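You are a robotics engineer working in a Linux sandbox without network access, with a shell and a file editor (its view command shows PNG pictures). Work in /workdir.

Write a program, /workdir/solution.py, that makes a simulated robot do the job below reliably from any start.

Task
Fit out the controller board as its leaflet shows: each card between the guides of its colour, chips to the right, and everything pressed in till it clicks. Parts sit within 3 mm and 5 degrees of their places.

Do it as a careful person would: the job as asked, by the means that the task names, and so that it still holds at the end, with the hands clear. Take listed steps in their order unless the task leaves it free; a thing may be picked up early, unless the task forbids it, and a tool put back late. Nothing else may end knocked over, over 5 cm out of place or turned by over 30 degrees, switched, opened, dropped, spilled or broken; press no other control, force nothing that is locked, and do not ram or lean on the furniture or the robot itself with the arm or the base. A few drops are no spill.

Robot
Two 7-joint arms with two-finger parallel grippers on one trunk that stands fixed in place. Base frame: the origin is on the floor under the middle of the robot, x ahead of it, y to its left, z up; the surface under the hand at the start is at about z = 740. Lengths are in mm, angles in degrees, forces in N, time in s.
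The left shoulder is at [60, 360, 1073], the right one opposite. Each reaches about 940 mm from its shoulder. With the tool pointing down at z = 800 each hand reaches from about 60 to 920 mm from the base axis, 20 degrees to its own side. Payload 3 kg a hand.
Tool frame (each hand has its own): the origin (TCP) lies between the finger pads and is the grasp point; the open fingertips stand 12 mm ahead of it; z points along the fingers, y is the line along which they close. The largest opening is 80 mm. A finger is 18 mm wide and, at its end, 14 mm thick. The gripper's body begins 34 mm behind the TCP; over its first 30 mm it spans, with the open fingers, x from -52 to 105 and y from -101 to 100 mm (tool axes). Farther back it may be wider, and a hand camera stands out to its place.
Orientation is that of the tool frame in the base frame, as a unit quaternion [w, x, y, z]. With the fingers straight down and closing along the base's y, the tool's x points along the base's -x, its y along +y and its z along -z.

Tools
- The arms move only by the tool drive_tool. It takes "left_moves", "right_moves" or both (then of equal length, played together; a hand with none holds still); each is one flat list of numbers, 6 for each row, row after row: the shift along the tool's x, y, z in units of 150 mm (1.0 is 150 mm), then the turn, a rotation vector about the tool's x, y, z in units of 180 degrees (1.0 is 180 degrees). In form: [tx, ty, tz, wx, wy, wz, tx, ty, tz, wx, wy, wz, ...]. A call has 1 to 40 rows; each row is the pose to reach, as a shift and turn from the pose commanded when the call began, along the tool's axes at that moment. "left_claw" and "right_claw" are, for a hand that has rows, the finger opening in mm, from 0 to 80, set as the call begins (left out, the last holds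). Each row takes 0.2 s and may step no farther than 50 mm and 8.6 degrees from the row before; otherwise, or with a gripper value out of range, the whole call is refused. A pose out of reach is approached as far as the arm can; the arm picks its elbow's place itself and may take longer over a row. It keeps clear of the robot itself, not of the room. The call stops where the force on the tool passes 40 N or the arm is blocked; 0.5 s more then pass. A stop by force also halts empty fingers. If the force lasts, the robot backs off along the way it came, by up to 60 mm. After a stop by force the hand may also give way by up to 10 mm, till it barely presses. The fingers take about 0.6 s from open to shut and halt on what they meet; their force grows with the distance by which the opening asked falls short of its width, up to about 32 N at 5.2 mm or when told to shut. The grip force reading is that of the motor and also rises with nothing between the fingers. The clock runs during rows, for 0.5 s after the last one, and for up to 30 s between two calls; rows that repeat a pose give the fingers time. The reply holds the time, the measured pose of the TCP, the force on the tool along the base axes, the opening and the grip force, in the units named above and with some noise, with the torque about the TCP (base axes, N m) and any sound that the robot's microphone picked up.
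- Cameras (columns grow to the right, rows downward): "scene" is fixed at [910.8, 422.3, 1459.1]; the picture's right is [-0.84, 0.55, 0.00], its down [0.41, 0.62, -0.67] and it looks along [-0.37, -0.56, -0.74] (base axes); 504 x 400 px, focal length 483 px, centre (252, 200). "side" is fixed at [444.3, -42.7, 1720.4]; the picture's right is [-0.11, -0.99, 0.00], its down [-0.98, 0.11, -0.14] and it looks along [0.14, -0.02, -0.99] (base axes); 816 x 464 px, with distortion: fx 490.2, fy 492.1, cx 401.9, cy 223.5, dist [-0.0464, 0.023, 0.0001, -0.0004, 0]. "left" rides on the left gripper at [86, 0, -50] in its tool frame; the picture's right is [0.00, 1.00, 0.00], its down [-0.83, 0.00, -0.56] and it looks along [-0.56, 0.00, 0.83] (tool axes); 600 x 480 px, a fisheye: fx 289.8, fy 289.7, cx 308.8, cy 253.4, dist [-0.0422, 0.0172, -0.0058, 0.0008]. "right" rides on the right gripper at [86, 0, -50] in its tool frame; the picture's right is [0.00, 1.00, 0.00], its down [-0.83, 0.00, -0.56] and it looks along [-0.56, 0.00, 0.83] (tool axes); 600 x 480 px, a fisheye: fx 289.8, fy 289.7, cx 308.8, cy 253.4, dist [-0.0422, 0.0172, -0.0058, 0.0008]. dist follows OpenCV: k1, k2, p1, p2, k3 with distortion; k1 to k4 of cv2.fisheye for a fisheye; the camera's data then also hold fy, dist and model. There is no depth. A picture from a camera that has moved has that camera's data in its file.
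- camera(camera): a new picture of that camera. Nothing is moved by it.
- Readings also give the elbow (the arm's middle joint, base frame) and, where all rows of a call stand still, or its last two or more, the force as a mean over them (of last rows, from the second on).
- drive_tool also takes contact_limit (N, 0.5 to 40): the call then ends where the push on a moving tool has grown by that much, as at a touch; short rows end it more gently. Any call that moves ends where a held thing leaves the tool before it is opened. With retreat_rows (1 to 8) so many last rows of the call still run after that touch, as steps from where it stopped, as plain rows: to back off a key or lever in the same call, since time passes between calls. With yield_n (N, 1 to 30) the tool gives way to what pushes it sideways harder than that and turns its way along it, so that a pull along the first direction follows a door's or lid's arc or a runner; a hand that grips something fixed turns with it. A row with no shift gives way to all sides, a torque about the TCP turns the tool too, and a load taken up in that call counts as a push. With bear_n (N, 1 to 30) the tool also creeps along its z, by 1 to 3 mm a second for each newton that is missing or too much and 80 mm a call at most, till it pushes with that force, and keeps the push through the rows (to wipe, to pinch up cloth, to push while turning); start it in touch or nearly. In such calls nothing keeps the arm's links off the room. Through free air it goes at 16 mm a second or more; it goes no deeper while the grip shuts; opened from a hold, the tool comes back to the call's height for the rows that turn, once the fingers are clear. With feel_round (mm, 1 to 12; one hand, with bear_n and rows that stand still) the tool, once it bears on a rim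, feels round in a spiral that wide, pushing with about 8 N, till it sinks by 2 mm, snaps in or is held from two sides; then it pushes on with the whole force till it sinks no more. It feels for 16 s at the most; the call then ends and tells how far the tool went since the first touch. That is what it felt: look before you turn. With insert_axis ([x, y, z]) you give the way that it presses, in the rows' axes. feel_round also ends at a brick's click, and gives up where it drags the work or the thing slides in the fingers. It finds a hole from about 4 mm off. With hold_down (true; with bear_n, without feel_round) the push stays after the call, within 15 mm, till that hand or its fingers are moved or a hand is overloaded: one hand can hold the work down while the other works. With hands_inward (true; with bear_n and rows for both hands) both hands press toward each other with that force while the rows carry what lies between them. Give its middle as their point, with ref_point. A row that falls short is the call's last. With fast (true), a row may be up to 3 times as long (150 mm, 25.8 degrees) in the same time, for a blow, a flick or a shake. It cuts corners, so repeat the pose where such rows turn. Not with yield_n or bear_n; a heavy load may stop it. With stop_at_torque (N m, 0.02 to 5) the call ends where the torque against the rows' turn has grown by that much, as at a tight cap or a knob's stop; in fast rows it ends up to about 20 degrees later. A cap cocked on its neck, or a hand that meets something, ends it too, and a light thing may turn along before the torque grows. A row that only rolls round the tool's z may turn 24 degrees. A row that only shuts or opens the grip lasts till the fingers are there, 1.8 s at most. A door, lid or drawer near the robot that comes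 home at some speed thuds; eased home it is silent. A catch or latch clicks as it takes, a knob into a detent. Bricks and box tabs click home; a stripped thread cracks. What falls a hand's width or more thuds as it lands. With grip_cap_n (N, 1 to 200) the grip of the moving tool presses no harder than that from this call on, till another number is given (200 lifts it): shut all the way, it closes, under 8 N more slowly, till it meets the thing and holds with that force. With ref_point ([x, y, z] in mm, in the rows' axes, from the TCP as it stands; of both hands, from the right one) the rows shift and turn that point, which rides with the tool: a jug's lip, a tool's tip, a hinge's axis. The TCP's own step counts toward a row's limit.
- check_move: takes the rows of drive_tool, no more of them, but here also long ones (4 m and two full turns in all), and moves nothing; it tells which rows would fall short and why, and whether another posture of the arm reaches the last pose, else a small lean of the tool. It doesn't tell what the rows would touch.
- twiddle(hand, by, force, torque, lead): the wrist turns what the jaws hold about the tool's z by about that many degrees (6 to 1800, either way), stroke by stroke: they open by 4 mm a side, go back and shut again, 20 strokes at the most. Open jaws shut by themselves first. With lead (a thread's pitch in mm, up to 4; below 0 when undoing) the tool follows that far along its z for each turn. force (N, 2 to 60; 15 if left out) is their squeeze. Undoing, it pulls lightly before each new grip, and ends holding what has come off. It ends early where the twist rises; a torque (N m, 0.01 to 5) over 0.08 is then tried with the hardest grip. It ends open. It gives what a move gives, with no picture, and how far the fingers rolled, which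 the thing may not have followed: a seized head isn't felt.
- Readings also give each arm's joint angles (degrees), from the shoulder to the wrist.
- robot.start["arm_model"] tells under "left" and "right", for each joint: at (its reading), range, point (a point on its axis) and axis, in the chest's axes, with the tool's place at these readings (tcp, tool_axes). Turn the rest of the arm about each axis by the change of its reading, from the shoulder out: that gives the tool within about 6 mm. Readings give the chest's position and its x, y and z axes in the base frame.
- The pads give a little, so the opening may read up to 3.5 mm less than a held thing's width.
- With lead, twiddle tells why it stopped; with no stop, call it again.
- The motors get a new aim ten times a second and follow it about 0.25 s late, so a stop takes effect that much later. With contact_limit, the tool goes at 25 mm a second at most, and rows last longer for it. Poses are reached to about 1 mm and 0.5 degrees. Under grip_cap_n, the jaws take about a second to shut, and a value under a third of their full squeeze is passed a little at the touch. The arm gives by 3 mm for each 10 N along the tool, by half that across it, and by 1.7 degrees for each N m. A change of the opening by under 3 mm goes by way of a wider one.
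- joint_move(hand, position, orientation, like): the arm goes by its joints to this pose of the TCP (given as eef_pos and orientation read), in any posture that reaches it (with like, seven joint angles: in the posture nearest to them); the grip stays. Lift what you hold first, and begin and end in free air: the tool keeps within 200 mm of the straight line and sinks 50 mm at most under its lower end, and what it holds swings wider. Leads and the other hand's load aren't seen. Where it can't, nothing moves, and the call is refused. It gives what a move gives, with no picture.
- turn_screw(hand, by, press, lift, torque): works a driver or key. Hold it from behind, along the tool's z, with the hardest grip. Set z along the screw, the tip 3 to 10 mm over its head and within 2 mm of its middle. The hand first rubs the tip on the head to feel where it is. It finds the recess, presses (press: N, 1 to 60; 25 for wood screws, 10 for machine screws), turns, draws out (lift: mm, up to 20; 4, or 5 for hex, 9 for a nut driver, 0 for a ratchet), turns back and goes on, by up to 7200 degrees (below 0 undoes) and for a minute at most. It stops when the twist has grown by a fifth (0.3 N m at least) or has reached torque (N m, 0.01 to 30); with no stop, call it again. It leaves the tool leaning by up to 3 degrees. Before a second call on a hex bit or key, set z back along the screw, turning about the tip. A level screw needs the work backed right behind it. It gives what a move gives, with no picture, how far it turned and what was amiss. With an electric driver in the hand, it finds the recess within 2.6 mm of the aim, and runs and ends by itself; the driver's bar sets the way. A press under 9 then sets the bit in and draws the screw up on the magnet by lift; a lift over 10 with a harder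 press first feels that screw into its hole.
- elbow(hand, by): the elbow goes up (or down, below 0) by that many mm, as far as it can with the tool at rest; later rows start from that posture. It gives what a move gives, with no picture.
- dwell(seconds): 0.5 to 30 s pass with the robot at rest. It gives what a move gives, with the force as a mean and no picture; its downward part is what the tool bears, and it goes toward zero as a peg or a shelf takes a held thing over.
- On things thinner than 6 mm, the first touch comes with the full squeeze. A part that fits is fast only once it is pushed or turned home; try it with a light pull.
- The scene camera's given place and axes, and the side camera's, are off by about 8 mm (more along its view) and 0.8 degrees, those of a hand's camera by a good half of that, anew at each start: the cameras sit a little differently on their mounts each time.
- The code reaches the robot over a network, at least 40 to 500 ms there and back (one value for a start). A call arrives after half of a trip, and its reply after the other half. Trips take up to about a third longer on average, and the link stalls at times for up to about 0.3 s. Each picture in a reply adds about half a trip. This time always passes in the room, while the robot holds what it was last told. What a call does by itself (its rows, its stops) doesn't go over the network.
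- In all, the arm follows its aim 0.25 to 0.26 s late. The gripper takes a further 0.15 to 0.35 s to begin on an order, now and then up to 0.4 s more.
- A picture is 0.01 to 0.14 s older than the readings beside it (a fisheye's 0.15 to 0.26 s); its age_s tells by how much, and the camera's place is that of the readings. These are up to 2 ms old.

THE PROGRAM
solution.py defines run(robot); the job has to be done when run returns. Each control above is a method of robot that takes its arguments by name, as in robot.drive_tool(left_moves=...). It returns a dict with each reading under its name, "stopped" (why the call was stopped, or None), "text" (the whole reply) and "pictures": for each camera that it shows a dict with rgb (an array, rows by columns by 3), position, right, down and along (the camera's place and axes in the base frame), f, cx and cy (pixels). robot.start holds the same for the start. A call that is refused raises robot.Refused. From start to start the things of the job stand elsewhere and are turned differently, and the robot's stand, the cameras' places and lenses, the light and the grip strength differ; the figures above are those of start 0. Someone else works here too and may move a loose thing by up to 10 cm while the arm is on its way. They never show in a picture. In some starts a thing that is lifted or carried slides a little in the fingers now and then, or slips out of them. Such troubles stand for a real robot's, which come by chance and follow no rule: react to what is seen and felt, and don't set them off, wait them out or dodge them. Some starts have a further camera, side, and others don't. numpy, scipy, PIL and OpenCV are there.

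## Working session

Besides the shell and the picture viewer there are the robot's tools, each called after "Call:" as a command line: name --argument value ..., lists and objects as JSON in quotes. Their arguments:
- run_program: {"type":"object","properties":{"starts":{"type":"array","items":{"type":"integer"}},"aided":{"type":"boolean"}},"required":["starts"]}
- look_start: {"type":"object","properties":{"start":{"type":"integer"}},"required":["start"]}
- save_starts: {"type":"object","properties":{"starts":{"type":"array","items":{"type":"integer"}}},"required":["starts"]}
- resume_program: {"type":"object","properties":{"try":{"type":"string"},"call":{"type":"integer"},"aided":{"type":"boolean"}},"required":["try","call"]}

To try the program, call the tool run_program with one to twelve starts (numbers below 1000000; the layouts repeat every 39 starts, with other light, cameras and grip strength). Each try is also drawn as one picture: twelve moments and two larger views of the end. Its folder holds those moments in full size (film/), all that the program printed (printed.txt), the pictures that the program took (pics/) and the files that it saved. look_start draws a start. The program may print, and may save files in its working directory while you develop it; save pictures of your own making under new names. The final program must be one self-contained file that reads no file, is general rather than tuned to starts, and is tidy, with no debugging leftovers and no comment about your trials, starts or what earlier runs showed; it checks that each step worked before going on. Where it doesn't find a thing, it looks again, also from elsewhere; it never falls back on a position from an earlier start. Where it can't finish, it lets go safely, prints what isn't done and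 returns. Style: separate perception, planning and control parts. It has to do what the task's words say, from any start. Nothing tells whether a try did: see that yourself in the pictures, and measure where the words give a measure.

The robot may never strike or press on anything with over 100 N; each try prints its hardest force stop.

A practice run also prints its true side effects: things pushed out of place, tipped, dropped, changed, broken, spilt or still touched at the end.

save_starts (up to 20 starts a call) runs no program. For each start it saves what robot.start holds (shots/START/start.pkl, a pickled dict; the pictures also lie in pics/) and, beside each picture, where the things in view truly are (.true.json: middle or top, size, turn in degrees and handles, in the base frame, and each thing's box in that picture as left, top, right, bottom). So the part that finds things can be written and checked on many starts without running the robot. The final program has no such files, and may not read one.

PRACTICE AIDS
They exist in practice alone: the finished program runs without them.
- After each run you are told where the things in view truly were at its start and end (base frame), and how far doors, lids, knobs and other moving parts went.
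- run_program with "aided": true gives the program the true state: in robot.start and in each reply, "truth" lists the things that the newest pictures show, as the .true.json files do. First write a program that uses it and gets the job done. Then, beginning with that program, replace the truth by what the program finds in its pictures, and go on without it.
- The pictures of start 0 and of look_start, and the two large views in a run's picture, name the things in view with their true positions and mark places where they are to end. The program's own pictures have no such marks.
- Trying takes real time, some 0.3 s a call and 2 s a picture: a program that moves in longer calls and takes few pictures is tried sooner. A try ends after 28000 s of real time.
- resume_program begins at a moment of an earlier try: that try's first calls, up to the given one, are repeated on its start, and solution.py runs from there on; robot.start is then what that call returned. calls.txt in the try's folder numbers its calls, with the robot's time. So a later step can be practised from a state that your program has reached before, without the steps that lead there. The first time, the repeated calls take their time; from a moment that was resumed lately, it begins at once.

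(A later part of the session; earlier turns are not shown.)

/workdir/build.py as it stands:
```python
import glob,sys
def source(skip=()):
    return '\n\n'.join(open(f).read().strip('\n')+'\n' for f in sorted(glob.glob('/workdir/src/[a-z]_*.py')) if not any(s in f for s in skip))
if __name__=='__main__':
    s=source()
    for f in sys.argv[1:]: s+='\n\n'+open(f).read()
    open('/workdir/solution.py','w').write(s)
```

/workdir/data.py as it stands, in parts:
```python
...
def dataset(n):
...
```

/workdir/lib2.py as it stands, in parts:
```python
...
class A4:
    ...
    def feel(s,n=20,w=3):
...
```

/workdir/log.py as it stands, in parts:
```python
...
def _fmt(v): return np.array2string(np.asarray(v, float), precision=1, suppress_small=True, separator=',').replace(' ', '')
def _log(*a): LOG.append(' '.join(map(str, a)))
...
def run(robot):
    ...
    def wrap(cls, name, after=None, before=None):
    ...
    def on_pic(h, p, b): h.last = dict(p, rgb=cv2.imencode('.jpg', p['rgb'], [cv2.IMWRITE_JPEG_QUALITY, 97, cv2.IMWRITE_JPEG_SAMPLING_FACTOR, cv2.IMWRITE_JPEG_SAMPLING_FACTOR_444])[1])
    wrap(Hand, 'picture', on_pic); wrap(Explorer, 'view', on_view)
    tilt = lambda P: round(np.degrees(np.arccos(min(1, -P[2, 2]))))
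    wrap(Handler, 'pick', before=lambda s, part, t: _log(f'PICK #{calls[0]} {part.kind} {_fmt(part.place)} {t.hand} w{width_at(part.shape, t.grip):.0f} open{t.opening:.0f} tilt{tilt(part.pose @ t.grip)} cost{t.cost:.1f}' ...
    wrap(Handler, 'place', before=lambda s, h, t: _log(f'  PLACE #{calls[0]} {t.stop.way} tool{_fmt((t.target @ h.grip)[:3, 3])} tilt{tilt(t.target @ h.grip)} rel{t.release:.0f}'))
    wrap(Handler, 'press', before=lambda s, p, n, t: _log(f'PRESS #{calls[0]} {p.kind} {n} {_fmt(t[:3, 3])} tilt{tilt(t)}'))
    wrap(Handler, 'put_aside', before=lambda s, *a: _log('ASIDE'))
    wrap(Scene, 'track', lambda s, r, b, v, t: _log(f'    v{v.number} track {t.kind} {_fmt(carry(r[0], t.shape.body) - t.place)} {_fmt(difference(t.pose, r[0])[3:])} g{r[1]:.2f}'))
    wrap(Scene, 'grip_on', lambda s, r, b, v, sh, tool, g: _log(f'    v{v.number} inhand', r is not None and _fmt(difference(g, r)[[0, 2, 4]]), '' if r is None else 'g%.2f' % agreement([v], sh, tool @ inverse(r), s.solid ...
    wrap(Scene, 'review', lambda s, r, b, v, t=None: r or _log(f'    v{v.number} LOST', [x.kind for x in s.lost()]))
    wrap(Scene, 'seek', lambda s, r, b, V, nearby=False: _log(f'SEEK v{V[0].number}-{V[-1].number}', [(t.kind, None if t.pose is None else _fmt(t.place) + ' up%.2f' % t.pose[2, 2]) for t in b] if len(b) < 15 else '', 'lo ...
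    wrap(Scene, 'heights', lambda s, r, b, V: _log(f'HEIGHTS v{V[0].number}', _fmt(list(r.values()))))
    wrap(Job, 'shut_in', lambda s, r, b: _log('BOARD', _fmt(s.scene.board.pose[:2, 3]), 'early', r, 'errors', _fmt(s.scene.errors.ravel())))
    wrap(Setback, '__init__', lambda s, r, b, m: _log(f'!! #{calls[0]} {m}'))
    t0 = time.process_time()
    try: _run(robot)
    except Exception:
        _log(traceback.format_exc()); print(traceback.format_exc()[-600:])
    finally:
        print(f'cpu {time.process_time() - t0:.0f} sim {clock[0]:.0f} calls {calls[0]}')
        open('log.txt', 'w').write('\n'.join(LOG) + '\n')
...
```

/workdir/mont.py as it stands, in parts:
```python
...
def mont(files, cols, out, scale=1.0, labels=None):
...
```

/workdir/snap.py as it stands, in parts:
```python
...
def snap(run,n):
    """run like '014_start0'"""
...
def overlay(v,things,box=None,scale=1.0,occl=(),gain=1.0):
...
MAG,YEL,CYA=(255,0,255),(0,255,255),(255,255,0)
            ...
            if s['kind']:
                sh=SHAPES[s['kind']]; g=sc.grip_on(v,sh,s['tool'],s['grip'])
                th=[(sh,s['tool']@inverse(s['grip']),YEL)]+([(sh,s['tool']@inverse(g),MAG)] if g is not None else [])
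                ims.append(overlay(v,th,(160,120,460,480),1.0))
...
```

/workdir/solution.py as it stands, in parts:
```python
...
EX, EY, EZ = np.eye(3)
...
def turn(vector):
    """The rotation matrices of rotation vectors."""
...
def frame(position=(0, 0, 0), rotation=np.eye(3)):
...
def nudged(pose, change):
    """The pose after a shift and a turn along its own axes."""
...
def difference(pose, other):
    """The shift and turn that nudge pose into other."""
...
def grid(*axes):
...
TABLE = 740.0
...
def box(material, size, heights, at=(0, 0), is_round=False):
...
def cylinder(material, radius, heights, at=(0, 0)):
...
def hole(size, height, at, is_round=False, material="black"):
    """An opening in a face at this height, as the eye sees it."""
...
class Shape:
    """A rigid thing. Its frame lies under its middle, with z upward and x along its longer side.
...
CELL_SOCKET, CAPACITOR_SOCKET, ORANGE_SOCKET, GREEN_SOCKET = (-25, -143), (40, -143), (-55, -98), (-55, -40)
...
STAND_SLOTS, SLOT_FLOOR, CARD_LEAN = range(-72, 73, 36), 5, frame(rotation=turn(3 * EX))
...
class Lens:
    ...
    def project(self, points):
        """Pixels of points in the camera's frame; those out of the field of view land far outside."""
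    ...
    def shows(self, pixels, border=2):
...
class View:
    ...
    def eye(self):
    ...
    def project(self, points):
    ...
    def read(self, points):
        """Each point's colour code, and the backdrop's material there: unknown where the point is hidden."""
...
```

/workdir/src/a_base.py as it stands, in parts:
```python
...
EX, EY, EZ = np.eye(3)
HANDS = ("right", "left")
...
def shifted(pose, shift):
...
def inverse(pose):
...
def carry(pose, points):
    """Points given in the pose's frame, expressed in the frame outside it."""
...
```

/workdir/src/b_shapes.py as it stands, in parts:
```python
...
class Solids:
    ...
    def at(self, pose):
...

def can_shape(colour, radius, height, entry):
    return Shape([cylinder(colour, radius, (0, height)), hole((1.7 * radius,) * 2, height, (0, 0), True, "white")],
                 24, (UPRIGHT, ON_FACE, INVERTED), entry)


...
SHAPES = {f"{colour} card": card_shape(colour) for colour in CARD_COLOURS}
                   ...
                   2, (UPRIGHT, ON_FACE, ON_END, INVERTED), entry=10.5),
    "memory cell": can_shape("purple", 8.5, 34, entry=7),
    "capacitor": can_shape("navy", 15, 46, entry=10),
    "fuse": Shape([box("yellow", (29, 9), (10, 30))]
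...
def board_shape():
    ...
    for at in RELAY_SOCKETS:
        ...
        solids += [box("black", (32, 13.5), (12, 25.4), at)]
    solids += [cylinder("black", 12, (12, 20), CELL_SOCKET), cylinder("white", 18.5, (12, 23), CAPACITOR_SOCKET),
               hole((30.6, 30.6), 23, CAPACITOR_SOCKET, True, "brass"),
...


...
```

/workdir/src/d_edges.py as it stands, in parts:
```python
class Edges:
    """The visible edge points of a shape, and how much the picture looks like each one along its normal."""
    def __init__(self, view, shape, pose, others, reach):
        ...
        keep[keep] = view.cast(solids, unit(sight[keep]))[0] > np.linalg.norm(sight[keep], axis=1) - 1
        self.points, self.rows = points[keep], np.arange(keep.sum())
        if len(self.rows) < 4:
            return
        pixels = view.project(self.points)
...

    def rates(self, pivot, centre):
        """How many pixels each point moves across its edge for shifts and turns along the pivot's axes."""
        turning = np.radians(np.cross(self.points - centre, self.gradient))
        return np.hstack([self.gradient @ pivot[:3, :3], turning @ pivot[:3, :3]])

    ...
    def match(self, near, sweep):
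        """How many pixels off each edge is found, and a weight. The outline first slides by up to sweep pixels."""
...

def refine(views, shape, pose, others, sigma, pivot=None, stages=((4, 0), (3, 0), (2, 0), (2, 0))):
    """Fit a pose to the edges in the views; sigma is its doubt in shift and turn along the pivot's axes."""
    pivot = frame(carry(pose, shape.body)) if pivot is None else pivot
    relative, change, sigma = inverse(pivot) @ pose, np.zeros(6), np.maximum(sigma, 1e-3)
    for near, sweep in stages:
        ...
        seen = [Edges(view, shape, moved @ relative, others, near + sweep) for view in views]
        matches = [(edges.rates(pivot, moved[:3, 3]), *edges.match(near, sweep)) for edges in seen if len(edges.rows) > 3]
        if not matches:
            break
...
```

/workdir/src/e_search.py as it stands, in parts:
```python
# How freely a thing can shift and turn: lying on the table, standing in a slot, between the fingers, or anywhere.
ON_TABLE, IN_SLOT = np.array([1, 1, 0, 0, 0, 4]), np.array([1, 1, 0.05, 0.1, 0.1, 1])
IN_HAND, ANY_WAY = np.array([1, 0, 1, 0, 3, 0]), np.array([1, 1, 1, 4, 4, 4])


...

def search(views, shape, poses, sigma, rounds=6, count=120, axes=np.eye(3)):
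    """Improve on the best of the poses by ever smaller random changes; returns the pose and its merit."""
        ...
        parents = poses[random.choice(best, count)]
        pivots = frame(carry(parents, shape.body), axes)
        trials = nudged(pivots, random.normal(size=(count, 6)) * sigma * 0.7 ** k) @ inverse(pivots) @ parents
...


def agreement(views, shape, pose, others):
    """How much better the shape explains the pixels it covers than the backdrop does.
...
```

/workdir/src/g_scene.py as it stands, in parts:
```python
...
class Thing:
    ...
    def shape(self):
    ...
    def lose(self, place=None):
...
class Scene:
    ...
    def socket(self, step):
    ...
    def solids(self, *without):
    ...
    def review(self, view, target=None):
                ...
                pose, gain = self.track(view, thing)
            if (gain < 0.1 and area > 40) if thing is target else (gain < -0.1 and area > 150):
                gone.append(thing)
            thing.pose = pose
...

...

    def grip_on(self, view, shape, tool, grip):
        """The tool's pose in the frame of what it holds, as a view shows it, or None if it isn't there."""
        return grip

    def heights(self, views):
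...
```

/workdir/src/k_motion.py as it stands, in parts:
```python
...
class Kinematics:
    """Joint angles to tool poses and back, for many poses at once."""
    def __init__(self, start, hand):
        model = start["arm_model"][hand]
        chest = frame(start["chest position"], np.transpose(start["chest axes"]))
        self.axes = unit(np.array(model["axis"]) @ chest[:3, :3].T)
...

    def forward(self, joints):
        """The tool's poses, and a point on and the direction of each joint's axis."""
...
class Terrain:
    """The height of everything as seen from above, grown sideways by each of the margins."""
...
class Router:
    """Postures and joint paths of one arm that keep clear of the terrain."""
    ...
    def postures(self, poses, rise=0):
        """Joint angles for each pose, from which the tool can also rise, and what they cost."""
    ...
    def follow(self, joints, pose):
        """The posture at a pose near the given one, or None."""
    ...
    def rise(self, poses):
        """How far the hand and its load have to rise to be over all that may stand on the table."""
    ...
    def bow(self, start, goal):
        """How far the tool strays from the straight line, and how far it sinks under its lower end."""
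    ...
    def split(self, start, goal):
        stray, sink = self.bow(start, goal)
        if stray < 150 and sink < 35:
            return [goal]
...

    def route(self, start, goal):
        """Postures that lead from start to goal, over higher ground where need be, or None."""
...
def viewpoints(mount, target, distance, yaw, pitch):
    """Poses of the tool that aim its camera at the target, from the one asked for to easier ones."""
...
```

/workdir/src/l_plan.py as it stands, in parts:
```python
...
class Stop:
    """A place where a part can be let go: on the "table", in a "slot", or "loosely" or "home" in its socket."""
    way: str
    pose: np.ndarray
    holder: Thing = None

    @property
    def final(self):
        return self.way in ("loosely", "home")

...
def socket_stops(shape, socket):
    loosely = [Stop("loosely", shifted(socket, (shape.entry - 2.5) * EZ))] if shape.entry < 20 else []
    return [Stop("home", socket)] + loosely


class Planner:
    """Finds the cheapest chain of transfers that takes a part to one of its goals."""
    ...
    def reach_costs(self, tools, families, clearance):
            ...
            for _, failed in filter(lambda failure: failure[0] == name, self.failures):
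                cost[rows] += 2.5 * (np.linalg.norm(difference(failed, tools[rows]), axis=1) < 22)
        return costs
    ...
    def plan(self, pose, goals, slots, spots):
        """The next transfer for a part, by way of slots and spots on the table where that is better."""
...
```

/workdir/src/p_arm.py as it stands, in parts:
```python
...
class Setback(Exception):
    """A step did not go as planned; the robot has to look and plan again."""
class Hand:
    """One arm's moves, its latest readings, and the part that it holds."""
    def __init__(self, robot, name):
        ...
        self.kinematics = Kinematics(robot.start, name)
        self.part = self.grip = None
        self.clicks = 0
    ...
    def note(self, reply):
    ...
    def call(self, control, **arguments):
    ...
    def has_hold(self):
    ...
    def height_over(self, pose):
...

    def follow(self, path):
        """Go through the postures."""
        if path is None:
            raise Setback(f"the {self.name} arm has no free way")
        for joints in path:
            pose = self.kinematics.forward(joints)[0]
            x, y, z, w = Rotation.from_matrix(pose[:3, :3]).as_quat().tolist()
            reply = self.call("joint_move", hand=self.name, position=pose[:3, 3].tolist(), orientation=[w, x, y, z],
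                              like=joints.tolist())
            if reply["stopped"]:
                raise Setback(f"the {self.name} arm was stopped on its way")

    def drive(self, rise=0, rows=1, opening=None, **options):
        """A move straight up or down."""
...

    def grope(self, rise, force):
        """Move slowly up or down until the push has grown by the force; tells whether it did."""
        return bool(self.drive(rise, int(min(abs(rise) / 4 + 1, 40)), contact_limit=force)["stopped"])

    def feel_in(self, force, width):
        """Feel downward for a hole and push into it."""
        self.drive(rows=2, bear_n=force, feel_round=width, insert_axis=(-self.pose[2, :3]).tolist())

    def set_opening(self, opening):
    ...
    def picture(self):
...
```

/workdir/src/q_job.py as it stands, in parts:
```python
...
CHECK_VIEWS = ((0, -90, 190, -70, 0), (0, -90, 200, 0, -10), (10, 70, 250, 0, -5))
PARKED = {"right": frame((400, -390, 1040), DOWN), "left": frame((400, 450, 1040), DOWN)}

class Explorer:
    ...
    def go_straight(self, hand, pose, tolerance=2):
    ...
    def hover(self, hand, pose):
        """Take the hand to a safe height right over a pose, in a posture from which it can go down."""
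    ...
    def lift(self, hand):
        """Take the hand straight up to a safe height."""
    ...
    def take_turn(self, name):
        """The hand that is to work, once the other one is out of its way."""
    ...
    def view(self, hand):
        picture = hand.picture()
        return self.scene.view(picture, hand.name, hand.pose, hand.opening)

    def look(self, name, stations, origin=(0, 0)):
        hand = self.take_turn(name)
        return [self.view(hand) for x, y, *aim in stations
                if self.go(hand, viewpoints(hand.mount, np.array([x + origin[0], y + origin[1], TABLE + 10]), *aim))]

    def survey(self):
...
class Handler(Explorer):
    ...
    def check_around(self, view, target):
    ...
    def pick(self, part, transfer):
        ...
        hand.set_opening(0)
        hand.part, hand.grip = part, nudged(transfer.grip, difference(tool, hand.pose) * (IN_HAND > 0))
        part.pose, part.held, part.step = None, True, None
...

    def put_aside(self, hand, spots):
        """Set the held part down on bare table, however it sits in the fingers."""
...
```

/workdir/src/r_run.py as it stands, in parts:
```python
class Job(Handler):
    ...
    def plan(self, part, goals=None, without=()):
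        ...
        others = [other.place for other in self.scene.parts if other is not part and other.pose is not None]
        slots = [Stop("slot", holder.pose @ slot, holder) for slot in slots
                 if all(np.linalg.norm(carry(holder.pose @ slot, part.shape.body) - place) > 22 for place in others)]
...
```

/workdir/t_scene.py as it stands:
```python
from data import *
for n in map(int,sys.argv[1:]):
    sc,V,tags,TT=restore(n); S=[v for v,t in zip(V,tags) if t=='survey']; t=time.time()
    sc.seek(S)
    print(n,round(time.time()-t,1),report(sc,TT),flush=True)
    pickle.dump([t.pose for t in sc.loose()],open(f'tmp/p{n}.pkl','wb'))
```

```bash
cd /workdir && sed -n '240,252p' runs/015_start437/calls.txt | cut -c1-330; echo; sed -n '/PICK #235/,/PRESS/p' runs/015_start437/log.txt | cut -c1-150 | head -24; sed -n '228,238p' runs/015_start456/calls.txt | cut -c1-330;  grep -c "no way" runs/015_start*/log.txt
```

```text
240 371.2 s joint_move
241 373.0 s drive_tool
242 374.4 s drive_tool
243 375.5 s dwell
244 375.6 s camera
245 376.8 s joint_move
246 377.8 s joint_move
247 382.2 s joint_move
248 383.3 s dwell
249 383.4 s camera
250 384.7 s joint_move
251 385.8 s dwell
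252 385.9 s camera

PICK #235 fuse [838.7,-232.,762.5] right w29 open43 tilt17 cost13.0
    #236 364s r drive [811.1,-204.1,862.9] F[0.4,-0.3,0.4] w43.3 
    v50 track fuse [-0.1,0.1,0.1] [-0.,0.1,0.] g0.85
    #241 373s r grope4 [838.8,-233.1,779.2] F[0.2,0.2,0.] w43.3 
    #242 374s r drive [838.8,-233.1,778.7] F[0.2,-0.3,0.2] w28.5 
    v51 TRUE [0.1,-0.1,-0.2] tilt 12 vs 12
  PLACE #246 loosely tool[763.5,-103.5,798.6] tilt5 rel35
!! #246 the right arm refused a move: it found no way there; nothing moved
  PLACE #246 loosely tool[763.5,-103.5,798.6] tilt5 rel35
!! #246 the right arm refused a move: it found no way there; nothing moved
  PLACE #246 slot tool[624.9,-201.4,780.6] tilt5 rel43
    v52 TRUE [0.9,0.1,-0.1] tilt 1 vs 0
    v52 inhand [0.,0.,0.] g0.74
    v52 track block [-0.2,0.4,-0.] [-0.,-0.,-0.1] g0.88
    v53 TRUE [0.4,-0.3,0.2] tilt 1 vs 0
    v53 inhand [0.,0.,0.] g0.70
    #253 388s r grope3 [625.1,-201.2,780.8] F[0.3,0.1,-1.3] w28.5 the force on the tool changed by as much as was as
    #254 389s r drive [624.1,-200.8,780.9] F[-0.3,-0.5,0.] w43.4 
PICK #256 fuse [624.6,-196.6,765.] left w9 open23 tilt50 cost8.3
    #258 399s l drive [400.,450.1,1039.8] F[-0.4,0.6,0.2] w23.3 
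    v54 track fuse [-0.7,-1.,0.] [0.,-0.,-0.1] g0.87
    #264 409s l grope4 [617.6,-197.5,772.5] F[0.3,-0.6,0.] w23.3 
    #265 410s l drive [617.6,-197.3,772.4] F[0.9,0.2,0.] w8.6 
    v55 TRUE [0.1,-0.4,0.1] tilt 0 vs 0
228 410.9 s dwell
229 411.1 s camera
230 412.4 s joint_move
231 413.4 s joint_move
232 414.6 s joint_move
233 419.5 s joint_move
234 420.8 s dwell
235 421.0 s camera
236 422.4 s joint_move
237 423.6 s dwell
238 423.8 s camera
runs/015_start0/log.txt:0
runs/015_start434/log.txt:0
runs/015_start436/log.txt:0
runs/015_start437/log.txt:2
runs/015_start444/log.txt:0
runs/015_start456/log.txt:3
```

```bash
cd /workdir && cat > t_ref.py <<'EOF'
from snap import *
for run,st,n,step in (('015_start437',437,51,10),('015_start456',456,47,8)):
    start,_=dataset(st); sc,v,s=snap(run,n); arms={h:Kinematics(start,h) for h in HANDS}; arm=arms[s['hand']]
    sh=SHAPES[s['kind']]
    for step in ([9,10] if st==437 else [8]):
        pl=Planner(arms,sc.solids(),sh,[],(s['hand'],s['grip'])); t=pl.plan(None,socket_stops(sh,sc.socket(step)),[],[])
        if t is None: continue
        r=Router(arm,Terrain(sc.solids()),s['opening'],carry(inverse(s['grip']),sh.skin))
        j0=r.postures(s['tool'][None],110)[0][0]; j0=r.follow(j0,shifted(s['tool'],r.rise(s['tool'])*EZ))
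        pose=t.target@s['grip']; low=r.postures(pose[None],r.rise(pose))[0][0]; high=r.follow(low,shifted(pose,r.rise(pose)*EZ))
        print(run,step,t.stop.way,pose[:3,3]); print('  from',j0)
        a=j0
        for j in r.route(j0,high): print('  ->',j,r.pose(j)[:3,3],np.round(r.bow(a,j))); a=j
print(arm.low,arm.high)
EOF
python t_ref.py; grep -n -B3 -A3 "no way" runs/015_start456/log.txt | cut -c1-140 | tail -18
```

```text
015_start437 9 loosely [ 763.53 -103.46  798.59]
  from [  13.61   52.8    -2.58   67.46  -16.34   53.3  -105.65]
  -> [ 18.61  47.01   0.7   75.77   5.02  55.73 106.19] [ 763.53 -103.46  885.59] [3. 2.]
015_start437 10 loosely [ 763.66 -159.2   798.59]
  from [  13.61   52.8    -2.58   67.46  -16.34   53.3  -105.65]
  -> [ 17.4   45.31  -0.68  78.07  -4.98  58.16 -70.51] [ 763.66 -159.2   885.59] [2. 1.]
015_start456 8 home [ 857.02 -156.83  795.  ]
  from [   3.57   62.93   -0.4    56.37   -1.55   30.71 -176.45]
  -> [  8.72  54.22   4.09  68.18  29.65  41.23 110.84] [ 857.02 -156.83  892.  ] [5. 5.]
[-158.  -93. -158.   12. -158.  -27. -203.] [158.  93. 158. 168. 158. 173. 113.]
116-    #227 410s r drive [932.7,-309.9,782.] F[1.2,0.5,1.2] w28.8 
117-    v47 TRUE [0.8,0.2,0.5] tilt 0 vs 0
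118-  PLACE #232 home tool[857.,-156.8,795.] tilt30 rel44
119:!! #232 the right arm refused a move: it found no way there; nothing moved
120-  PLACE #232 home tool[855.4,-155.2,795.] tilt30 rel36
121-    v48 TRUE [1.4,-0.5,0.6] tilt 0 vs 0
122-    v48 inhand [0.,0.,0.] g0.64
--
387-SEEK v116-119 [('fuse', '[542.1,-151.1,744.5] up0.00')] lost []
388-PICK #626 fuse [542.1,-151.1,744.5] left w29 open43 tilt50 cost23.8
389-    #628 964s l drive [399.9,450.,1040.] F[-0.4,-0.6,0.4] w43.5 
390:!! #628 the left arm refused a move: it found no way there; nothing moved
391-PICK #628 fuse [542.1,-151.1,744.5] left w29 open43 tilt50 cost26.3
392-    #629 968s l drive [399.9,450.,1040.] F[0.2,-0.6,-0.2] w43.5 
393:!! #629 the left arm refused a move: it found no way there; nothing moved
394-!! #629 too many tries failed
```

```bash
cd /workdir && cat > tmp/x1.py <<'EOF'
def run(robot):
    robot.start['arm_model']=MODEL['arm_model']
    robot.start.setdefault('pictures',{})
    h=Hand.__new__(Hand); h.robot,h.name,h.kinematics,h.clicks,h.part=robot,'right',Kinematics(MODEL,'right'),0,None
    h.note(robot.start); j0=h.joints.copy(); print(j0.round(1))
    g=np.array([18.61,47.01,0.7,75.77,5.02,55.73,106.19])
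    def go(j):
        a=h.joints.round()
        try: h.follow([j]); print(a[6],'->',j[6].round(),'ok',h.joints.round())
        except Setback as e: print(a[6],'->',j[6].round(),'REFUSED',str(e)[30:])
    r=lambda j,q: np.append(j[:6],q)
    go(g); go(r(g,90)); go(j0); go(r(g,60)); go(r(g,106)); go(r(g,112)); go(r(g,-190)); go(r(g,-60)); go(r(g,-200)); go(r(g,50)); go(r(g,-150))
EOF
python - <<'EOF'
import sys; sys.path.insert(0,'/workdir')
from data import *
st,_=dataset(437)
M={k:np.array(st[k]).tolist() if k!='arm_model' else json.loads(json.dumps(st[k],default=lambda a:np.array(a).tolist())) for k in ('arm_model','chest position','chest axes')}
open('tmp/m.py','w').write('MODEL='+repr(M)+'\n')
EOF
python build.py tmp/m.py tmp/x1.py; sed -n '60,68p' runs/015_start456/calls.txt
```

```text
60 121.2 s dwell
61 121.4 s camera
62 122.8 s joint_move
63 124.1 s dwell
64 124.3 s camera
65 126.1 s drive_tool
66 142.7 s drive_tool
67 144.0 s drive_tool
68 145.3 s joint_move
```

Call:
resume_program --try "015_start437" --call 245

```text
start 437: the program ran to its end; ended at 413 s after 11 calls; force stops 0; side effects: ctl fuse is still touched; picture: runs/016_start437/film.png
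truly, at the start (base frame, mm): white circuit card middle [576.0, 80.0, 787.0], turned -83.0 degrees; red circuit card middle [585.0, 6.0, 787.0], turned -83.0 degrees; yellow circuit card middle [568.0, 149.0, 787.0], turned -83.0 degrees; green circuit card middle [581.0, 42.0, 787.0], turned -83.0 degrees; blue circuit card middle [572.0, 114.0, 787.0], turned -83.0 degrees; relay middle [843.0, -318.0, 762.0], turned 172.0 degrees; blade fuse middle [840.0, -233.0, 758.0], turned 127.0 degrees; relay middle [659.0, -296.0, 762.0], turned -177.0 degrees; blade fuse middle [561.0, -98.0, 744.0], turned 144.0 degrees; green loop plug middle [460.0, -154.0, 759.0], turned 84.0 degrees; orange loop plug middle [500.0, -96.0, 759.0], turned -115.0 degrees; capacitor middle [780.0, -302.0, 763.0], turned 141.0 degrees; memory cell middle [595.0, -298.0, 757.0], turned -64.0 degrees; parts block middle [625.0, -168.0, 747.0], turned -90.0 degrees; card stand middle [576.0, 81.0, 753.0], turned -83.0 degrees
truly, at the end (base frame, mm): white circuit card middle [788.0, 85.0, 797.0], turned -90.0 degrees; red circuit card middle [788.0, 47.0, 797.0], turned -90.0 degrees; yellow circuit card middle [788.0, 11.0, 797.0], turned -90.0 degrees; green circuit card middle [788.0, -25.0, 797.0], turned -90.0 degrees; blue circuit card middle [788.0, -61.0, 797.0], turned -90.0 degrees; relay middle [813.0, -155.0, 777.0], turned -90.0 degrees; blade fuse middle [762.0, -102.0, 865.0], turned 166.0 degrees; relay middle [813.0, -108.0, 777.0], turned 90.0 degrees; blade fuse middle [561.0, -98.0, 744.0], turned 144.0 degrees; green loop plug middle [460.0, -154.0, 759.0], turned 84.0 degrees; orange loop plug middle [500.0, -96.0, 759.0], turned -115.0 degrees; capacitor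 middle [809.0, -200.0, 778.0], turned -57.0 degrees; memory cell middle [745.0, -203.0, 770.0], turned 86.0 degrees; parts block middle [625.0, -168.0, 747.0], turned -90.0 degrees; controller leaflet middle [994.0, -116.0, 873.0], turned -90.0 degrees; card stand middle [576.0, 81.0, 753.0], turned -83.0 degrees
[  12.2   59.3   -0.8   65.9  -19.3   48.7 -103.1]
-103.0 -> 106.0 REFUSED it found no way there; nothing moved
-103.0 -> 90.0 REFUSED it found no way there; nothing moved
-103.0 -> -103.0 ok [  12.   59.   -1.   66.  -19.   49. -103.]
-103.0 -> 60.0 ok [19. 47. -0. 76.  6. 56. 60.]
60.0 -> 106.0 ok [ 19.  47.   0.  76.   5.  56. 106.]
106.0 -> 112.0 ok [ 20.  47.  -1.  76.   7.  56. 111.]
111.0 -> -190.0 ok [  16.   47.    4.   75.    2.   56. -188.]
-188.0 -> -60.0 ok [ 18.  47.   2.  76.   4.  56. -60.]
-60.0 -> -200.0 ok [  17.   47.    4.   76.    3.   56. -199.]
-199.0 -> 50.0 ok [19. 47.  0. 76.  5. 56. 50.]
50.0 -> -150.0 ok [  18.   47.    2.   75.    4.   56. -149.]
```

```bash
cd /workdir && cat > tmp/x1.py <<'EOF'
def run(robot):
    h=Hand.__new__(Hand); h.robot,h.name,h.kinematics,h.clicks,h.part=robot,'right',Kinematics(MODEL,'right'),0,None
    h.note(robot.start)
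    def show(tag,r): print(tag,round(r['t']),h.pose[:3,3].round(1),r['right_wrist_force'],h.clicks,r['stopped'],re.findall(r'first touch.*',r['text']))
    show('grope',h.drive(-18,10,contact_limit=2))
    show('feel',h.drive(rows=2,bear_n=3,feel_round=3,insert_axis=(-h.pose[2,:3]).tolist()))
    show('open',h.drive(rows=3,opening=35))
    show('up',h.drive(40,3))
EOF
python build.py tmp/m.py tmp/x1.py
```

```text
(no output)
```

Call:
resume_program --try "015_start456" --call 64

```text
start 456: the program ran to its end; ended at 137 s after 4 calls; force stops 0; side effects: none; picture: runs/017_start456/film.png
truly, at the start (base frame, mm): white circuit card middle [605.0, 90.0, 787.0], turned -90.0 degrees; red circuit card middle [605.0, 16.0, 787.0], turned -90.0 degrees; yellow circuit card middle [606.0, 160.0, 787.0], turned -90.0 degrees; green circuit card middle [605.0, 52.0, 787.0], turned -90.0 degrees; blue circuit card middle [606.0, 124.0, 787.0], turned -90.0 degrees; relay middle [578.0, -201.0, 762.0], turned 77.0 degrees; blade fuse middle [704.0, -244.0, 744.0], turned 87.0 degrees; relay middle [699.0, 32.0, 762.0], turned 86.0 degrees; blade fuse middle [843.0, -255.0, 744.0], turned -73.0 degrees; green loop plug middle [772.0, -225.0, 759.0], turned 61.0 degrees; orange loop plug middle [860.0, -318.0, 759.0], turned 153.0 degrees; capacitor middle [938.0, -310.0, 763.0], turned 17.0 degrees; memory cell middle [598.0, -50.0, 757.0], turned -24.0 degrees; card stand middle [605.0, 92.0, 753.0], turned -90.0 degrees; parts block middle [675.0, -118.0, 747.0], turned -90.0 degrees
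truly, at the end (base frame, mm): white circuit card middle [605.0, 90.0, 787.0], turned -90.0 degrees; red circuit card middle [605.0, 16.0, 787.0], turned -90.0 degrees; yellow circuit card middle [606.0, 160.0, 787.0], turned -90.0 degrees; green circuit card middle [605.0, 52.0, 787.0], turned -90.0 degrees; blue circuit card middle [606.0, 124.0, 787.0], turned -90.0 degrees; relay middle [863.0, -58.0, 784.0], turned -90.0 degrees; blade fuse middle [704.0, -244.0, 744.0], turned 87.0 degrees; relay middle [699.0, 32.0, 762.0], turned 86.0 degrees; blade fuse middle [843.0, -255.0, 744.0], turned -73.0 degrees; green loop plug middle [772.0, -225.0, 759.0], turned 61.0 degrees; orange loop plug middle [860.0, -318.0, 759.0], turned 153.0 degrees; capacitor middle [938.0, -310.0, 763.0], turned 17.0 degrees; memory cell middle [598.0, -50.0, 757.0], turned -24.0 degrees; controller leaflet middle [1036.0, 10.0, 873.0], turned -87.0 degrees; parts block middle [675.0, -118.0, 747.0], turned -90.0 degrees; card stand middle [605.0, 92.0, 753.0], turned -90.0 degrees
grope 126 [861.5 -57.6 804.2] [-0.9, -0.3, 0.9] 0 stopped in row 7 (right hand): the force on the tool changed by as much as was asked; the commanded pose now lies on the row's line, as far along as the tool got []
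feel 134 [863.5 -57.3 801.1] [-0.3, -1.3, 1.9] 0 stopped in row 2 (right hand): it sank and bears again, or is held from two sides; the commanded pose is now the measured one ['first touch: [1.4, 0.4, -2.6]']
open 136 [863.5 -57.3 801.1] [-0.7, -0.2, -0.3] 0 None []
up 137 [864.1 -58.5 841.3] [0.0, 0.3, 0.9] 0 None []
```

```bash
cd /workdir && cat > t_l.py <<'EOF'
from snap import *
ims=[]
for n in (20,21,22,23):
    sc,v,s=snap('015_start444',n); sc0=snap('015_start444',20)[0]
    y=[t for t in sc0.parts if t.kind=='yellow card'][0]
    if s['kind']: v.hand.append(SHAPES[s['kind']].solids.at(s['tool']@inverse(s['grip'])))
    print(n,y.place,v.eye,agreement([v],y.shape,y.pose,sc0.solids(y)))
    ims.append(overlay(v,[(y.shape,y.pose,MAG)],occl=sc0.solids(y)))
mont(ims,2,'v/a.png')
EOF
python t_l.py
```

```text
20 [624.34 134.18 821.37] [695.93  45.37 984.82] (np.float64(-0.09722206663598658), np.float64(418.04659569947216))
21 [624.34 134.18 821.37] [ 601.62  195.4  1023.67] (np.float64(0.7633949792478554), np.float64(839.9369554221491))
22 [624.34 134.18 821.37] [ 511.22  128.81 1013.29] (np.float64(0.0), np.float64(1e-06))
23 [624.34 134.18 821.37] [ 612.55   71.38 1023.67] (np.float64(0.5200350907826883), np.float64(577.7990886825578))
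```

View /workdir/v/a.png

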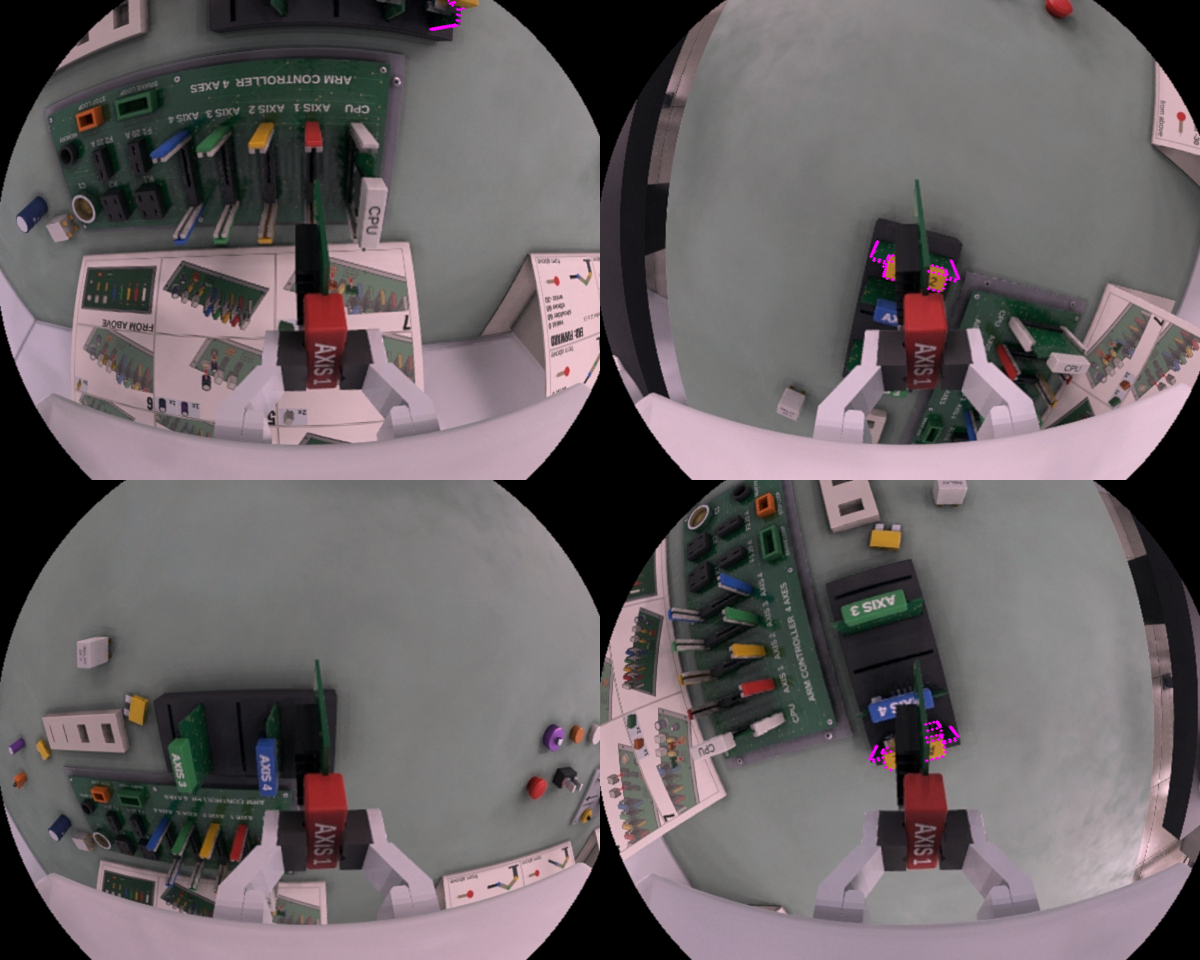

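```bash
cd /workdir && python - <<'EOF'
def sub(f,old,new):
    s=open(f).read(); assert s.count(old)==1,(f,old,s.count(old)); open(f,'w').write(s.replace(old,new))
# slide estimator
sub('src/g_scene.py','''    def grip_on(self, view, shape, tool, grip):
        """The tool's pose in the frame of what it holds, as a view shows it, or None if it isn't there."""
        return grip
''','''    def slide(self, view, shape, tool, grip, first_down):
        """How far a held part has slid sideways of the plumb line, along the tool's axes.

        It slides with gravity, as that pulled when the part was taken or as it pulls now.
        """
        edges, down = Edges(view, shape, tool @ inverse(grip), self.solids(), 28), -tool[2, :3]
        if len(edges.rows) < 4:
            return np.zeros(3)
        amounts, rates = grid(*[np.arange(0, 8.5, 0.35)] * 2), edges.rates(tool, tool[:3, 3]).T
        slides = amounts @ [first_down, down] * [1, 0, 1]
        play = grid((-0.4, 0, 0.4), (-0.5, 0, 0.5), (-0.4, 0, 0.4), [0], (-1.5, 0, 1.5), [0]) @ rates
        support = np.max([edges.support(slides @ rates[:3] + offsets) for offsets in play], 0)
        best = slides[(support - 0.15 * amounts.sum(1) - 0.5 * (amounts > 0).sum(1)).argmax()]
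        return (best - best @ down * down) * [1, 0, 1]
''')
sub('src/g_scene.py','''            if (gain < 0.1 and area > 40) if thing is target else (gain < -0.1 and area > 150):
''','''            in_full = view.lens.shows(view.project(carry(pose, thing.shape.corners))).all()
            if (gain < 0.1 and area > 40) if thing is target else (gain < -0.1 and area > 150 and in_full):
''')
sub('src/e_search.py','''# How freely a thing can shift and turn: lying on the table, standing in a slot, between the fingers, or anywhere.
ON_TABLE, IN_SLOT = np.array([1, 1, 0, 0, 0, 4]), np.array([1, 1, 0.05, 0.1, 0.1, 1])
IN_HAND, ANY_WAY = np.array([1, 0, 1, 0, 3, 0]), np.array([1, 1, 1, 4, 4, 4])
''','''# How freely a thing can shift and turn: lying on the table, standing in a slot, or anywhere.
ON_TABLE, IN_SLOT, ANY_WAY = np.array([[1, 1, 0, 0, 0, 4], [1, 1, 0.05, 0.1, 0.1, 1], [1, 1, 1, 4, 4, 4]])
''')
sub('src/e_search.py',', count=120, axes=np.eye(3)):',', count=120):')
sub('src/e_search.py','frame(carry(parents, shape.body), axes)','frame(carry(parents, shape.body))')
sub('src/d_edges.py','''def refine(views, shape, pose, others, sigma, pivot=None, stages=((4, 0), (3, 0), (2, 0), (2, 0))):
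    """Fit a pose to the edges in the views; sigma is its doubt in shift and turn along the pivot's axes."""
    pivot = frame(carry(pose, shape.body)) if pivot is None else pivot
''','''def refine(views, shape, pose, others, sigma, stages=((4, 0), (3, 0), (2, 0), (2, 0))):
    """Fit a pose to the edges in the views; sigma is its doubt in shift and turn along the base's axes."""
    pivot = frame(carry(pose, shape.body))
''')
sub('src/d_edges.py','''        matches = [(edges.rates(pivot, moved[:3, 3]), *edges.match(near, sweep)) for edges in seen if len(edges.rows) > 3]
''','''        matches = [(edges.rates(frame(moved[:3, 3])), *edges.match(near, sweep)) for edges in seen if edges.enough]
''')
sub('src/d_edges.py','''        self.points, self.rows = points[keep], np.arange(keep.sum())
        if len(self.rows) < 4:
''','''        self.points, self.rows, self.enough = points[keep], np.arange(keep.sum()), keep.sum() > 3
        if not self.enough:
''')
sub('src/d_edges.py','def rates(self, pivot, centre):','def rates(self, pivot):')
sub('src/d_edges.py','self.points - centre','self.points - pivot[:3, 3]')
sub('src/g_scene.py','if len(edges.rows) < 4:','if not edges.enough:')
sub('src/g_scene.py','edges.rates(tool, tool[:3, 3]).T','edges.rates(tool).T')
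# arm
sub('src/k_motion.py','if stray < 150 and sink < 35:','if stray < 150 and sink < 35 and np.abs(goal - start).max() < 140:')
sub('src/l_plan.py','cost[rows] += 2.5 * (','cost[rows] += 4 * (')
sub('src/p_arm.py','self.part = self.grip = None','self.part = self.grip = self.first_down = None')
sub('src/p_arm.py','''    def follow(self, path):
        """Go through the postures."""
        if path is None:
            raise Setback(f"the {self.name} arm has no free way")
        for joints in path:
            pose = self.kinematics.forward(joints)[0]
            x, y, z, w = Rotation.from_matrix(pose[:3, :3]).as_quat().tolist()
            reply = self.call("joint_move", hand=self.name, position=pose[:3, 3].tolist(), orientation=[w, x, y, z],
                              like=joints.tolist())
            if reply["stopped"]:
                raise Setback(f"the {self.name} arm was stopped on its way")
''','''    def follow(self, path, halvings=3):
        """Go through the postures; a move that is refused is tried in two halves."""
        if path is None:
            raise Setback(f"the {self.name} arm has no free way")
        for joints in path:
            pose = self.kinematics.forward(joints)[0]
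            x, y, z, w = Rotation.from_matrix(pose[:3, :3]).as_quat().tolist()
            try:
                reply = self.call("joint_move", hand=self.name, position=pose[:3, 3].tolist(),
                                  orientation=[w, x, y, z], like=joints.tolist())
            except Setback:
                if not halvings:
                    raise
                self.follow([(self.joints + joints) / 2, joints], halvings - 1)
            else:
                if reply["stopped"]:
                    raise Setback(f"the {self.name} arm was stopped on its way")
''')
sub('src/p_arm.py','''    def grope(self, rise, force):
        """Move slowly up or down until the push has grown by the force; tells whether it did."""
        return bool(self.drive(rise, int(min(abs(rise) / 4 + 1, 40)), contact_limit=force)["stopped"])

    def feel_in(self, force, width):
        """Feel downward for a hole and push into it."""
        self.drive(rows=2, bear_n=force, feel_round=width, insert_axis=(-self.pose[2, :3]).tolist())
''','''    def grope(self, rise, force, pace=4.0):
        """Move up or down, by pace mm a row, until the push has grown by the force; tells whether it did."""
        return bool(self.drive(rise, int(min(abs(rise) / pace + 1, 40)), contact_limit=force)["stopped"])

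    def feel_in(self, force, width):
        """Feel downward for a hole and push into it; tells whether one was felt."""
        reply = self.drive(rows=2, bear_n=force, feel_round=width, insert_axis=(-self.pose[2, :3]).tolist())
        return "sank" in (reply["stopped"] or "")
''')
# job
sub('src/q_job.py','''        picture = hand.picture()
        return self.scene.view(picture, hand.name, hand.pose, hand.opening)

    def look(self, name, stations, origin=(0, 0)):
        hand = self.take_turn(name)
        return [self.view(hand) for x, y, *aim in stations
                if self.go(hand, viewpoints(hand.mount, np.array([x + origin[0], y + origin[1], TABLE + 10]), *aim))]
''','''        view = self.scene.view(hand.picture(), hand.name, hand.pose, hand.opening)
        if hand.part:
            view.hand.append(hand.part.shape.solids.at(hand.pose @ inverse(hand.grip)))
        return view

    def look(self, name, stations, origin=(0, 0)):
        """Views from the stations; a hand that holds a part looks past it."""
        hand = self.take_turn(name)
        sight = hand.mount @ frame(rotation=turn(20 * bool(hand.part) * EY))
        return [self.view(hand) for x, y, *aim in stations
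                if self.go(hand, viewpoints(sight, np.array([x + origin[0], y + origin[1], TABLE + 10]), *aim))]
''')
s=open('src/q_job.py').read()
a,b=s.index('        hand.part, hand.grip = part, nudged('),s.index('    def put_aside')
s=s[:a]+'''        hand.part, hand.first_down = part, -hand.pose[2, :3]
        hand.grip = nudged(transfer.grip, difference(tool, hand.pose) * [1, 0, 1, 0, 1, 0])
        part.pose, part.held, part.step = None, True, None
        if not hand.has_hold():
            self.let_go(hand, transfer.opening).lose(tool[:3, 3])
            raise Setback(f"the fingers did not close on the {part.kind} as expected")
        self.lift(hand)

    def let_go(self, hand, opening):
        """Open the fingers; returns the part, which is taken to stay where they held it."""
        part = hand.part
        hand.set_opening(opening)
        part.pose, part.held = hand.pose @ inverse(hand.grip), False
        hand.part = hand.grip = None
        return part

    def has_slid(self, hand, view=None):
        """Allow for a slide of the held part; tells whether that calls for a new plan.

        A slide straight down does no harm, as parts are lowered by feel.
        """
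        if not hand.has_hold():
            raise Setback(f"the {hand.part.kind} has left the fingers")
        if -hand.pose[2, :3] @ hand.first_down > 0.96:
            return False
        slide = self.scene.slide(view or self.view(hand), hand.part.shape, hand.pose, hand.grip, hand.first_down)
        hand.grip = hand.grip @ frame(-slide)
        return np.linalg.norm(slide) > 3

    def place(self, hand, transfer):
        """Put the held part at its stop; tells whether it did, or has to be planned for anew."""
        stop, part = transfer.stop, hand.part
        target = transfer.target if stop.holder is None else inverse(stop.holder.pose) @ transfer.target
        self.hover(hand, transfer.target @ hand.grip)
        view = self.view(hand)
        if self.has_slid(hand, view):
            return False
        self.check_around(view, stop.holder)
        target = target if stop.holder is None else stop.holder.pose @ target
        for width in (3, 4, 6):
            if not self.line_up(hand, shifted(target, (stop.depth + LEEWAY) * EZ)):
                self.lift(hand)
                return False
            if (self.push_home if stop.way == "home" else self.set_down)(hand, target, stop.depth, width):
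                self.let_go(hand, transfer.release)
                part.pose = target
                self.lift(hand)
                return True
        raise Setback(f"the {part.kind} did not go in")

    def line_up(self, hand, pose):
        """Hold the part at a pose; tells whether it still sits in the fingers well enough for that."""
        self.go_straight(hand, pose @ hand.grip)
        if self.has_slid(hand):
            return False
        if np.linalg.norm(difference(hand.pose, pose @ hand.grip)) > 1:
            self.go_straight(hand, pose @ hand.grip)
        return True

    def push_home(self, hand, target, depth, width):
        """Push the part into its socket; tells whether it clicked or sticks there, else it is drawn out again."""
        tool, clicks = target @ hand.grip, hand.clicks
        if hand.grope(-hand.height_over(tool) - 4, 3) and hand.clicks == clicks:
            hand.feel_in(22, width)
        hand.part.seated = hand.clicks > clicks
        return hand.part.seated or hand.grope(depth + LEEWAY - hand.height_over(tool), 12)

    def set_down(self, hand, target, depth, width):
        """Lower the part gently onto the table or so deep into a hole; tells whether it stands there."""
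        tool, clicks = target @ hand.grip, hand.clicks
        if not hand.grope(-hand.height_over(tool) - 7, 2.5, pace=1.8):
            return False
        stands = not depth or hand.height_over(tool) < depth - 2 or hand.feel_in(3, width)
        hand.part.seated = hand.clicks > clicks
        return stands or hand.part.seated or hand.grope(depth + LEEWAY - hand.height_over(tool), 12)

'''+s[b:]
s=s.replace('''PARKED = {''','''# How much higher than need be a part is lined up, as it may have slid down in the fingers.
LEEWAY = 12
PARKED = {''')
open('src/q_job.py','w').write(s)
sub('src/l_plan.py','''    """A place where a part can be let go: on the "table", in a "slot", or "loosely" or "home" in its socket."""
    way: str
    pose: np.ndarray
''','''    """A place where a part can be let go: on the "table", in a "slot", or "loosely" or "home" in its socket.

    Its depth is how far the part then reaches into the hole.
    """
    way: str
    pose: np.ndarray
    depth: float = 0
''')
sub('src/l_plan.py','''    loosely = [Stop("loosely", shifted(socket, (shape.entry - 2.5) * EZ))] if shape.entry < 20 else []
    return [Stop("home", socket)] + loosely
''','''    loosely = [Stop("loosely", shifted(socket, (shape.entry - 3) * EZ), 3)] if shape.entry < 20 else []
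    return [Stop("home", socket, shape.entry)] + loosely
''')
sub('src/r_run.py','Stop("slot", holder.pose @ slot, holder) for','Stop("slot", holder.pose @ slot, holder.shape.height - SLOT_FLOOR, holder) for')
s=open('log.py').read()
a=s.index("    wrap(Scene, 'grip_on'"); b=s.index("    wrap(Scene, 'review'")
s=s[:a]+"    wrap(Scene, 'slide', lambda s, r, b, v, *a: _log(f'    v{v.number} inhand', _fmt(r)))\n"+s[b:]
s=s.replace("    wrap(Setback, '__init__'","    wrap(Hand, 'follow', before=lambda h, p, n=3: n < 3 and _log('!! halving', _fmt(h.joints), _fmt(p[-1])))\n    wrap(Setback, '__init__'")
open('log.py','w').write(s)
s=open('snap.py').read()
s=s.replace("g=sc.grip_on(v,sh,s['tool'],s['grip'])","g=None").replace("[(sh,s['tool']@inverse(s['grip']),YEL)]","[(sh,s['tool']@inverse(s['grip']),MAG)]")
open('snap.py','w').write(s)
EOF
python build.py log.py && python -m pyflakes solution.py 2>/dev/null; cat fake.py | head -70; python -c "
from dev import *
print(SHAPES['block'].height,SHAPES['stand'].height)"
```

```text
from dev import *
class Fake:
    class Refused(Exception): pass
    def __init__(s,i):
        s.start=load(f'/workdir/shots/{i}/start.pkl'); s.start['truth']=truth(i); s.state=dict(s.start,stopped=None); s.n=0
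    def joint_move(s,hand,position,orientation,like):
        s.n+=1; s.state.update({hand+'_eef_pos':position,hand+'_orientation':orientation,hand+'_joint angles':like}); return dict(s.state)
    def drive_tool(s,**k):
        for h in HANDS:
            if h+'_claw' in k: s.state[h+'_grip_width']=k[h+'_claw']
        return dict(s.state)
    def dwell(s,seconds): return dict(s.state)
    def camera(s,camera): return s.start
15 27
```

```bash
cd /workdir && grep -c "def set_down" solution.py && cat > t_l.py <<'EOF'
from snap import *
for run in ('015_start436','015_start444','015_start0'):
    V=[snap(run,n)[1] for n in range(4,14)]; sc=snap(run,14)[0]
    for v in V: v.pose=nudged(v.stated,sc.errors[HANDS.index(v.camera)])
    out=[]
    for h in (18,20,22,24,26):
        sh=Shape([cylinder('black',12,(0,h-12)),hole((17.6,17.6),h-12,(0,0),True,'unknown')],step=2); P=sc.board.pose@frame((*CELL_SOCKET,12))
        t=0
        for v in V:
            E=Edges(v,sh,P,[box('circuit',(150,340),(9,12)).at(sc.board.pose)],2)
            if E.enough: t+=E.support(np.zeros((1,len(E.rows))))[0]
        out.append(round(t,1))
    print(run,out)
ims=[]
for v in V[:5]+V[5:8]:
    c=v.project(carry(P,0*EZ)).astype(int)
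    if v.lens.shows(c,30): ims.append(overlay(v,[(Shape([cylinder('black',12,(0,8))]),P,MAG),(Shape([cylinder('black',12,(10.9,11))]),P,YEL)],(c[0]-30,c[1]-30,c[0]+30,c[1]+30),5,gain=2))
mont(ims[:4],4,'v/a.png')
EOF
python t_l.py
```

```text
1
015_start436 [np.float64(166.4), np.float64(188.2), np.float64(203.6), np.float64(203.6), np.float64(152.5)]
015_start444 [np.float64(120.6), np.float64(132.2), np.float64(149.4), np.float64(176.5), np.float64(145.0)]
015_start0 [np.float64(136.9), np.float64(155.2), np.float64(166.7), np.float64(179.7), np.float64(141.9)]
```

View /workdir/v/a.png

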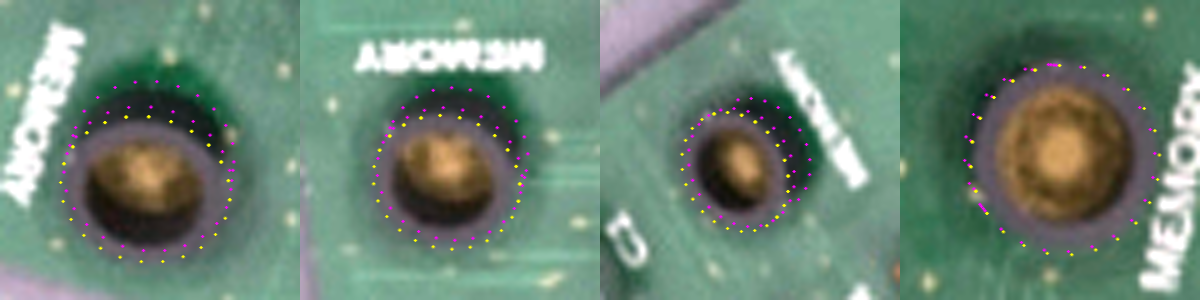

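```bash
cd /workdir && sed -i 's/cylinder("black", 12, (12, 20), CELL_SOCKET)/cylinder("black", 11.5, (12, 23), CELL_SOCKET)/; s/can_shape("purple", 8.5, 34, entry=7)/can_shape("purple", 8.5, 34)/; s/can_shape("navy", 15, 46, entry=10)/can_shape("navy", 15, 46)/; s/def can_shape(colour, radius, height, entry)/def can_shape(colour, radius, height)/; s/24, (UPRIGHT, ON_FACE, INVERTED), entry)/24, (UPRIGHT, ON_FACE, INVERTED), entry=10)/' src/b_shapes.py && python build.py log.py && python t_scene.py 436 2>&1 | tail -3
```

```text
436 26.1 
```

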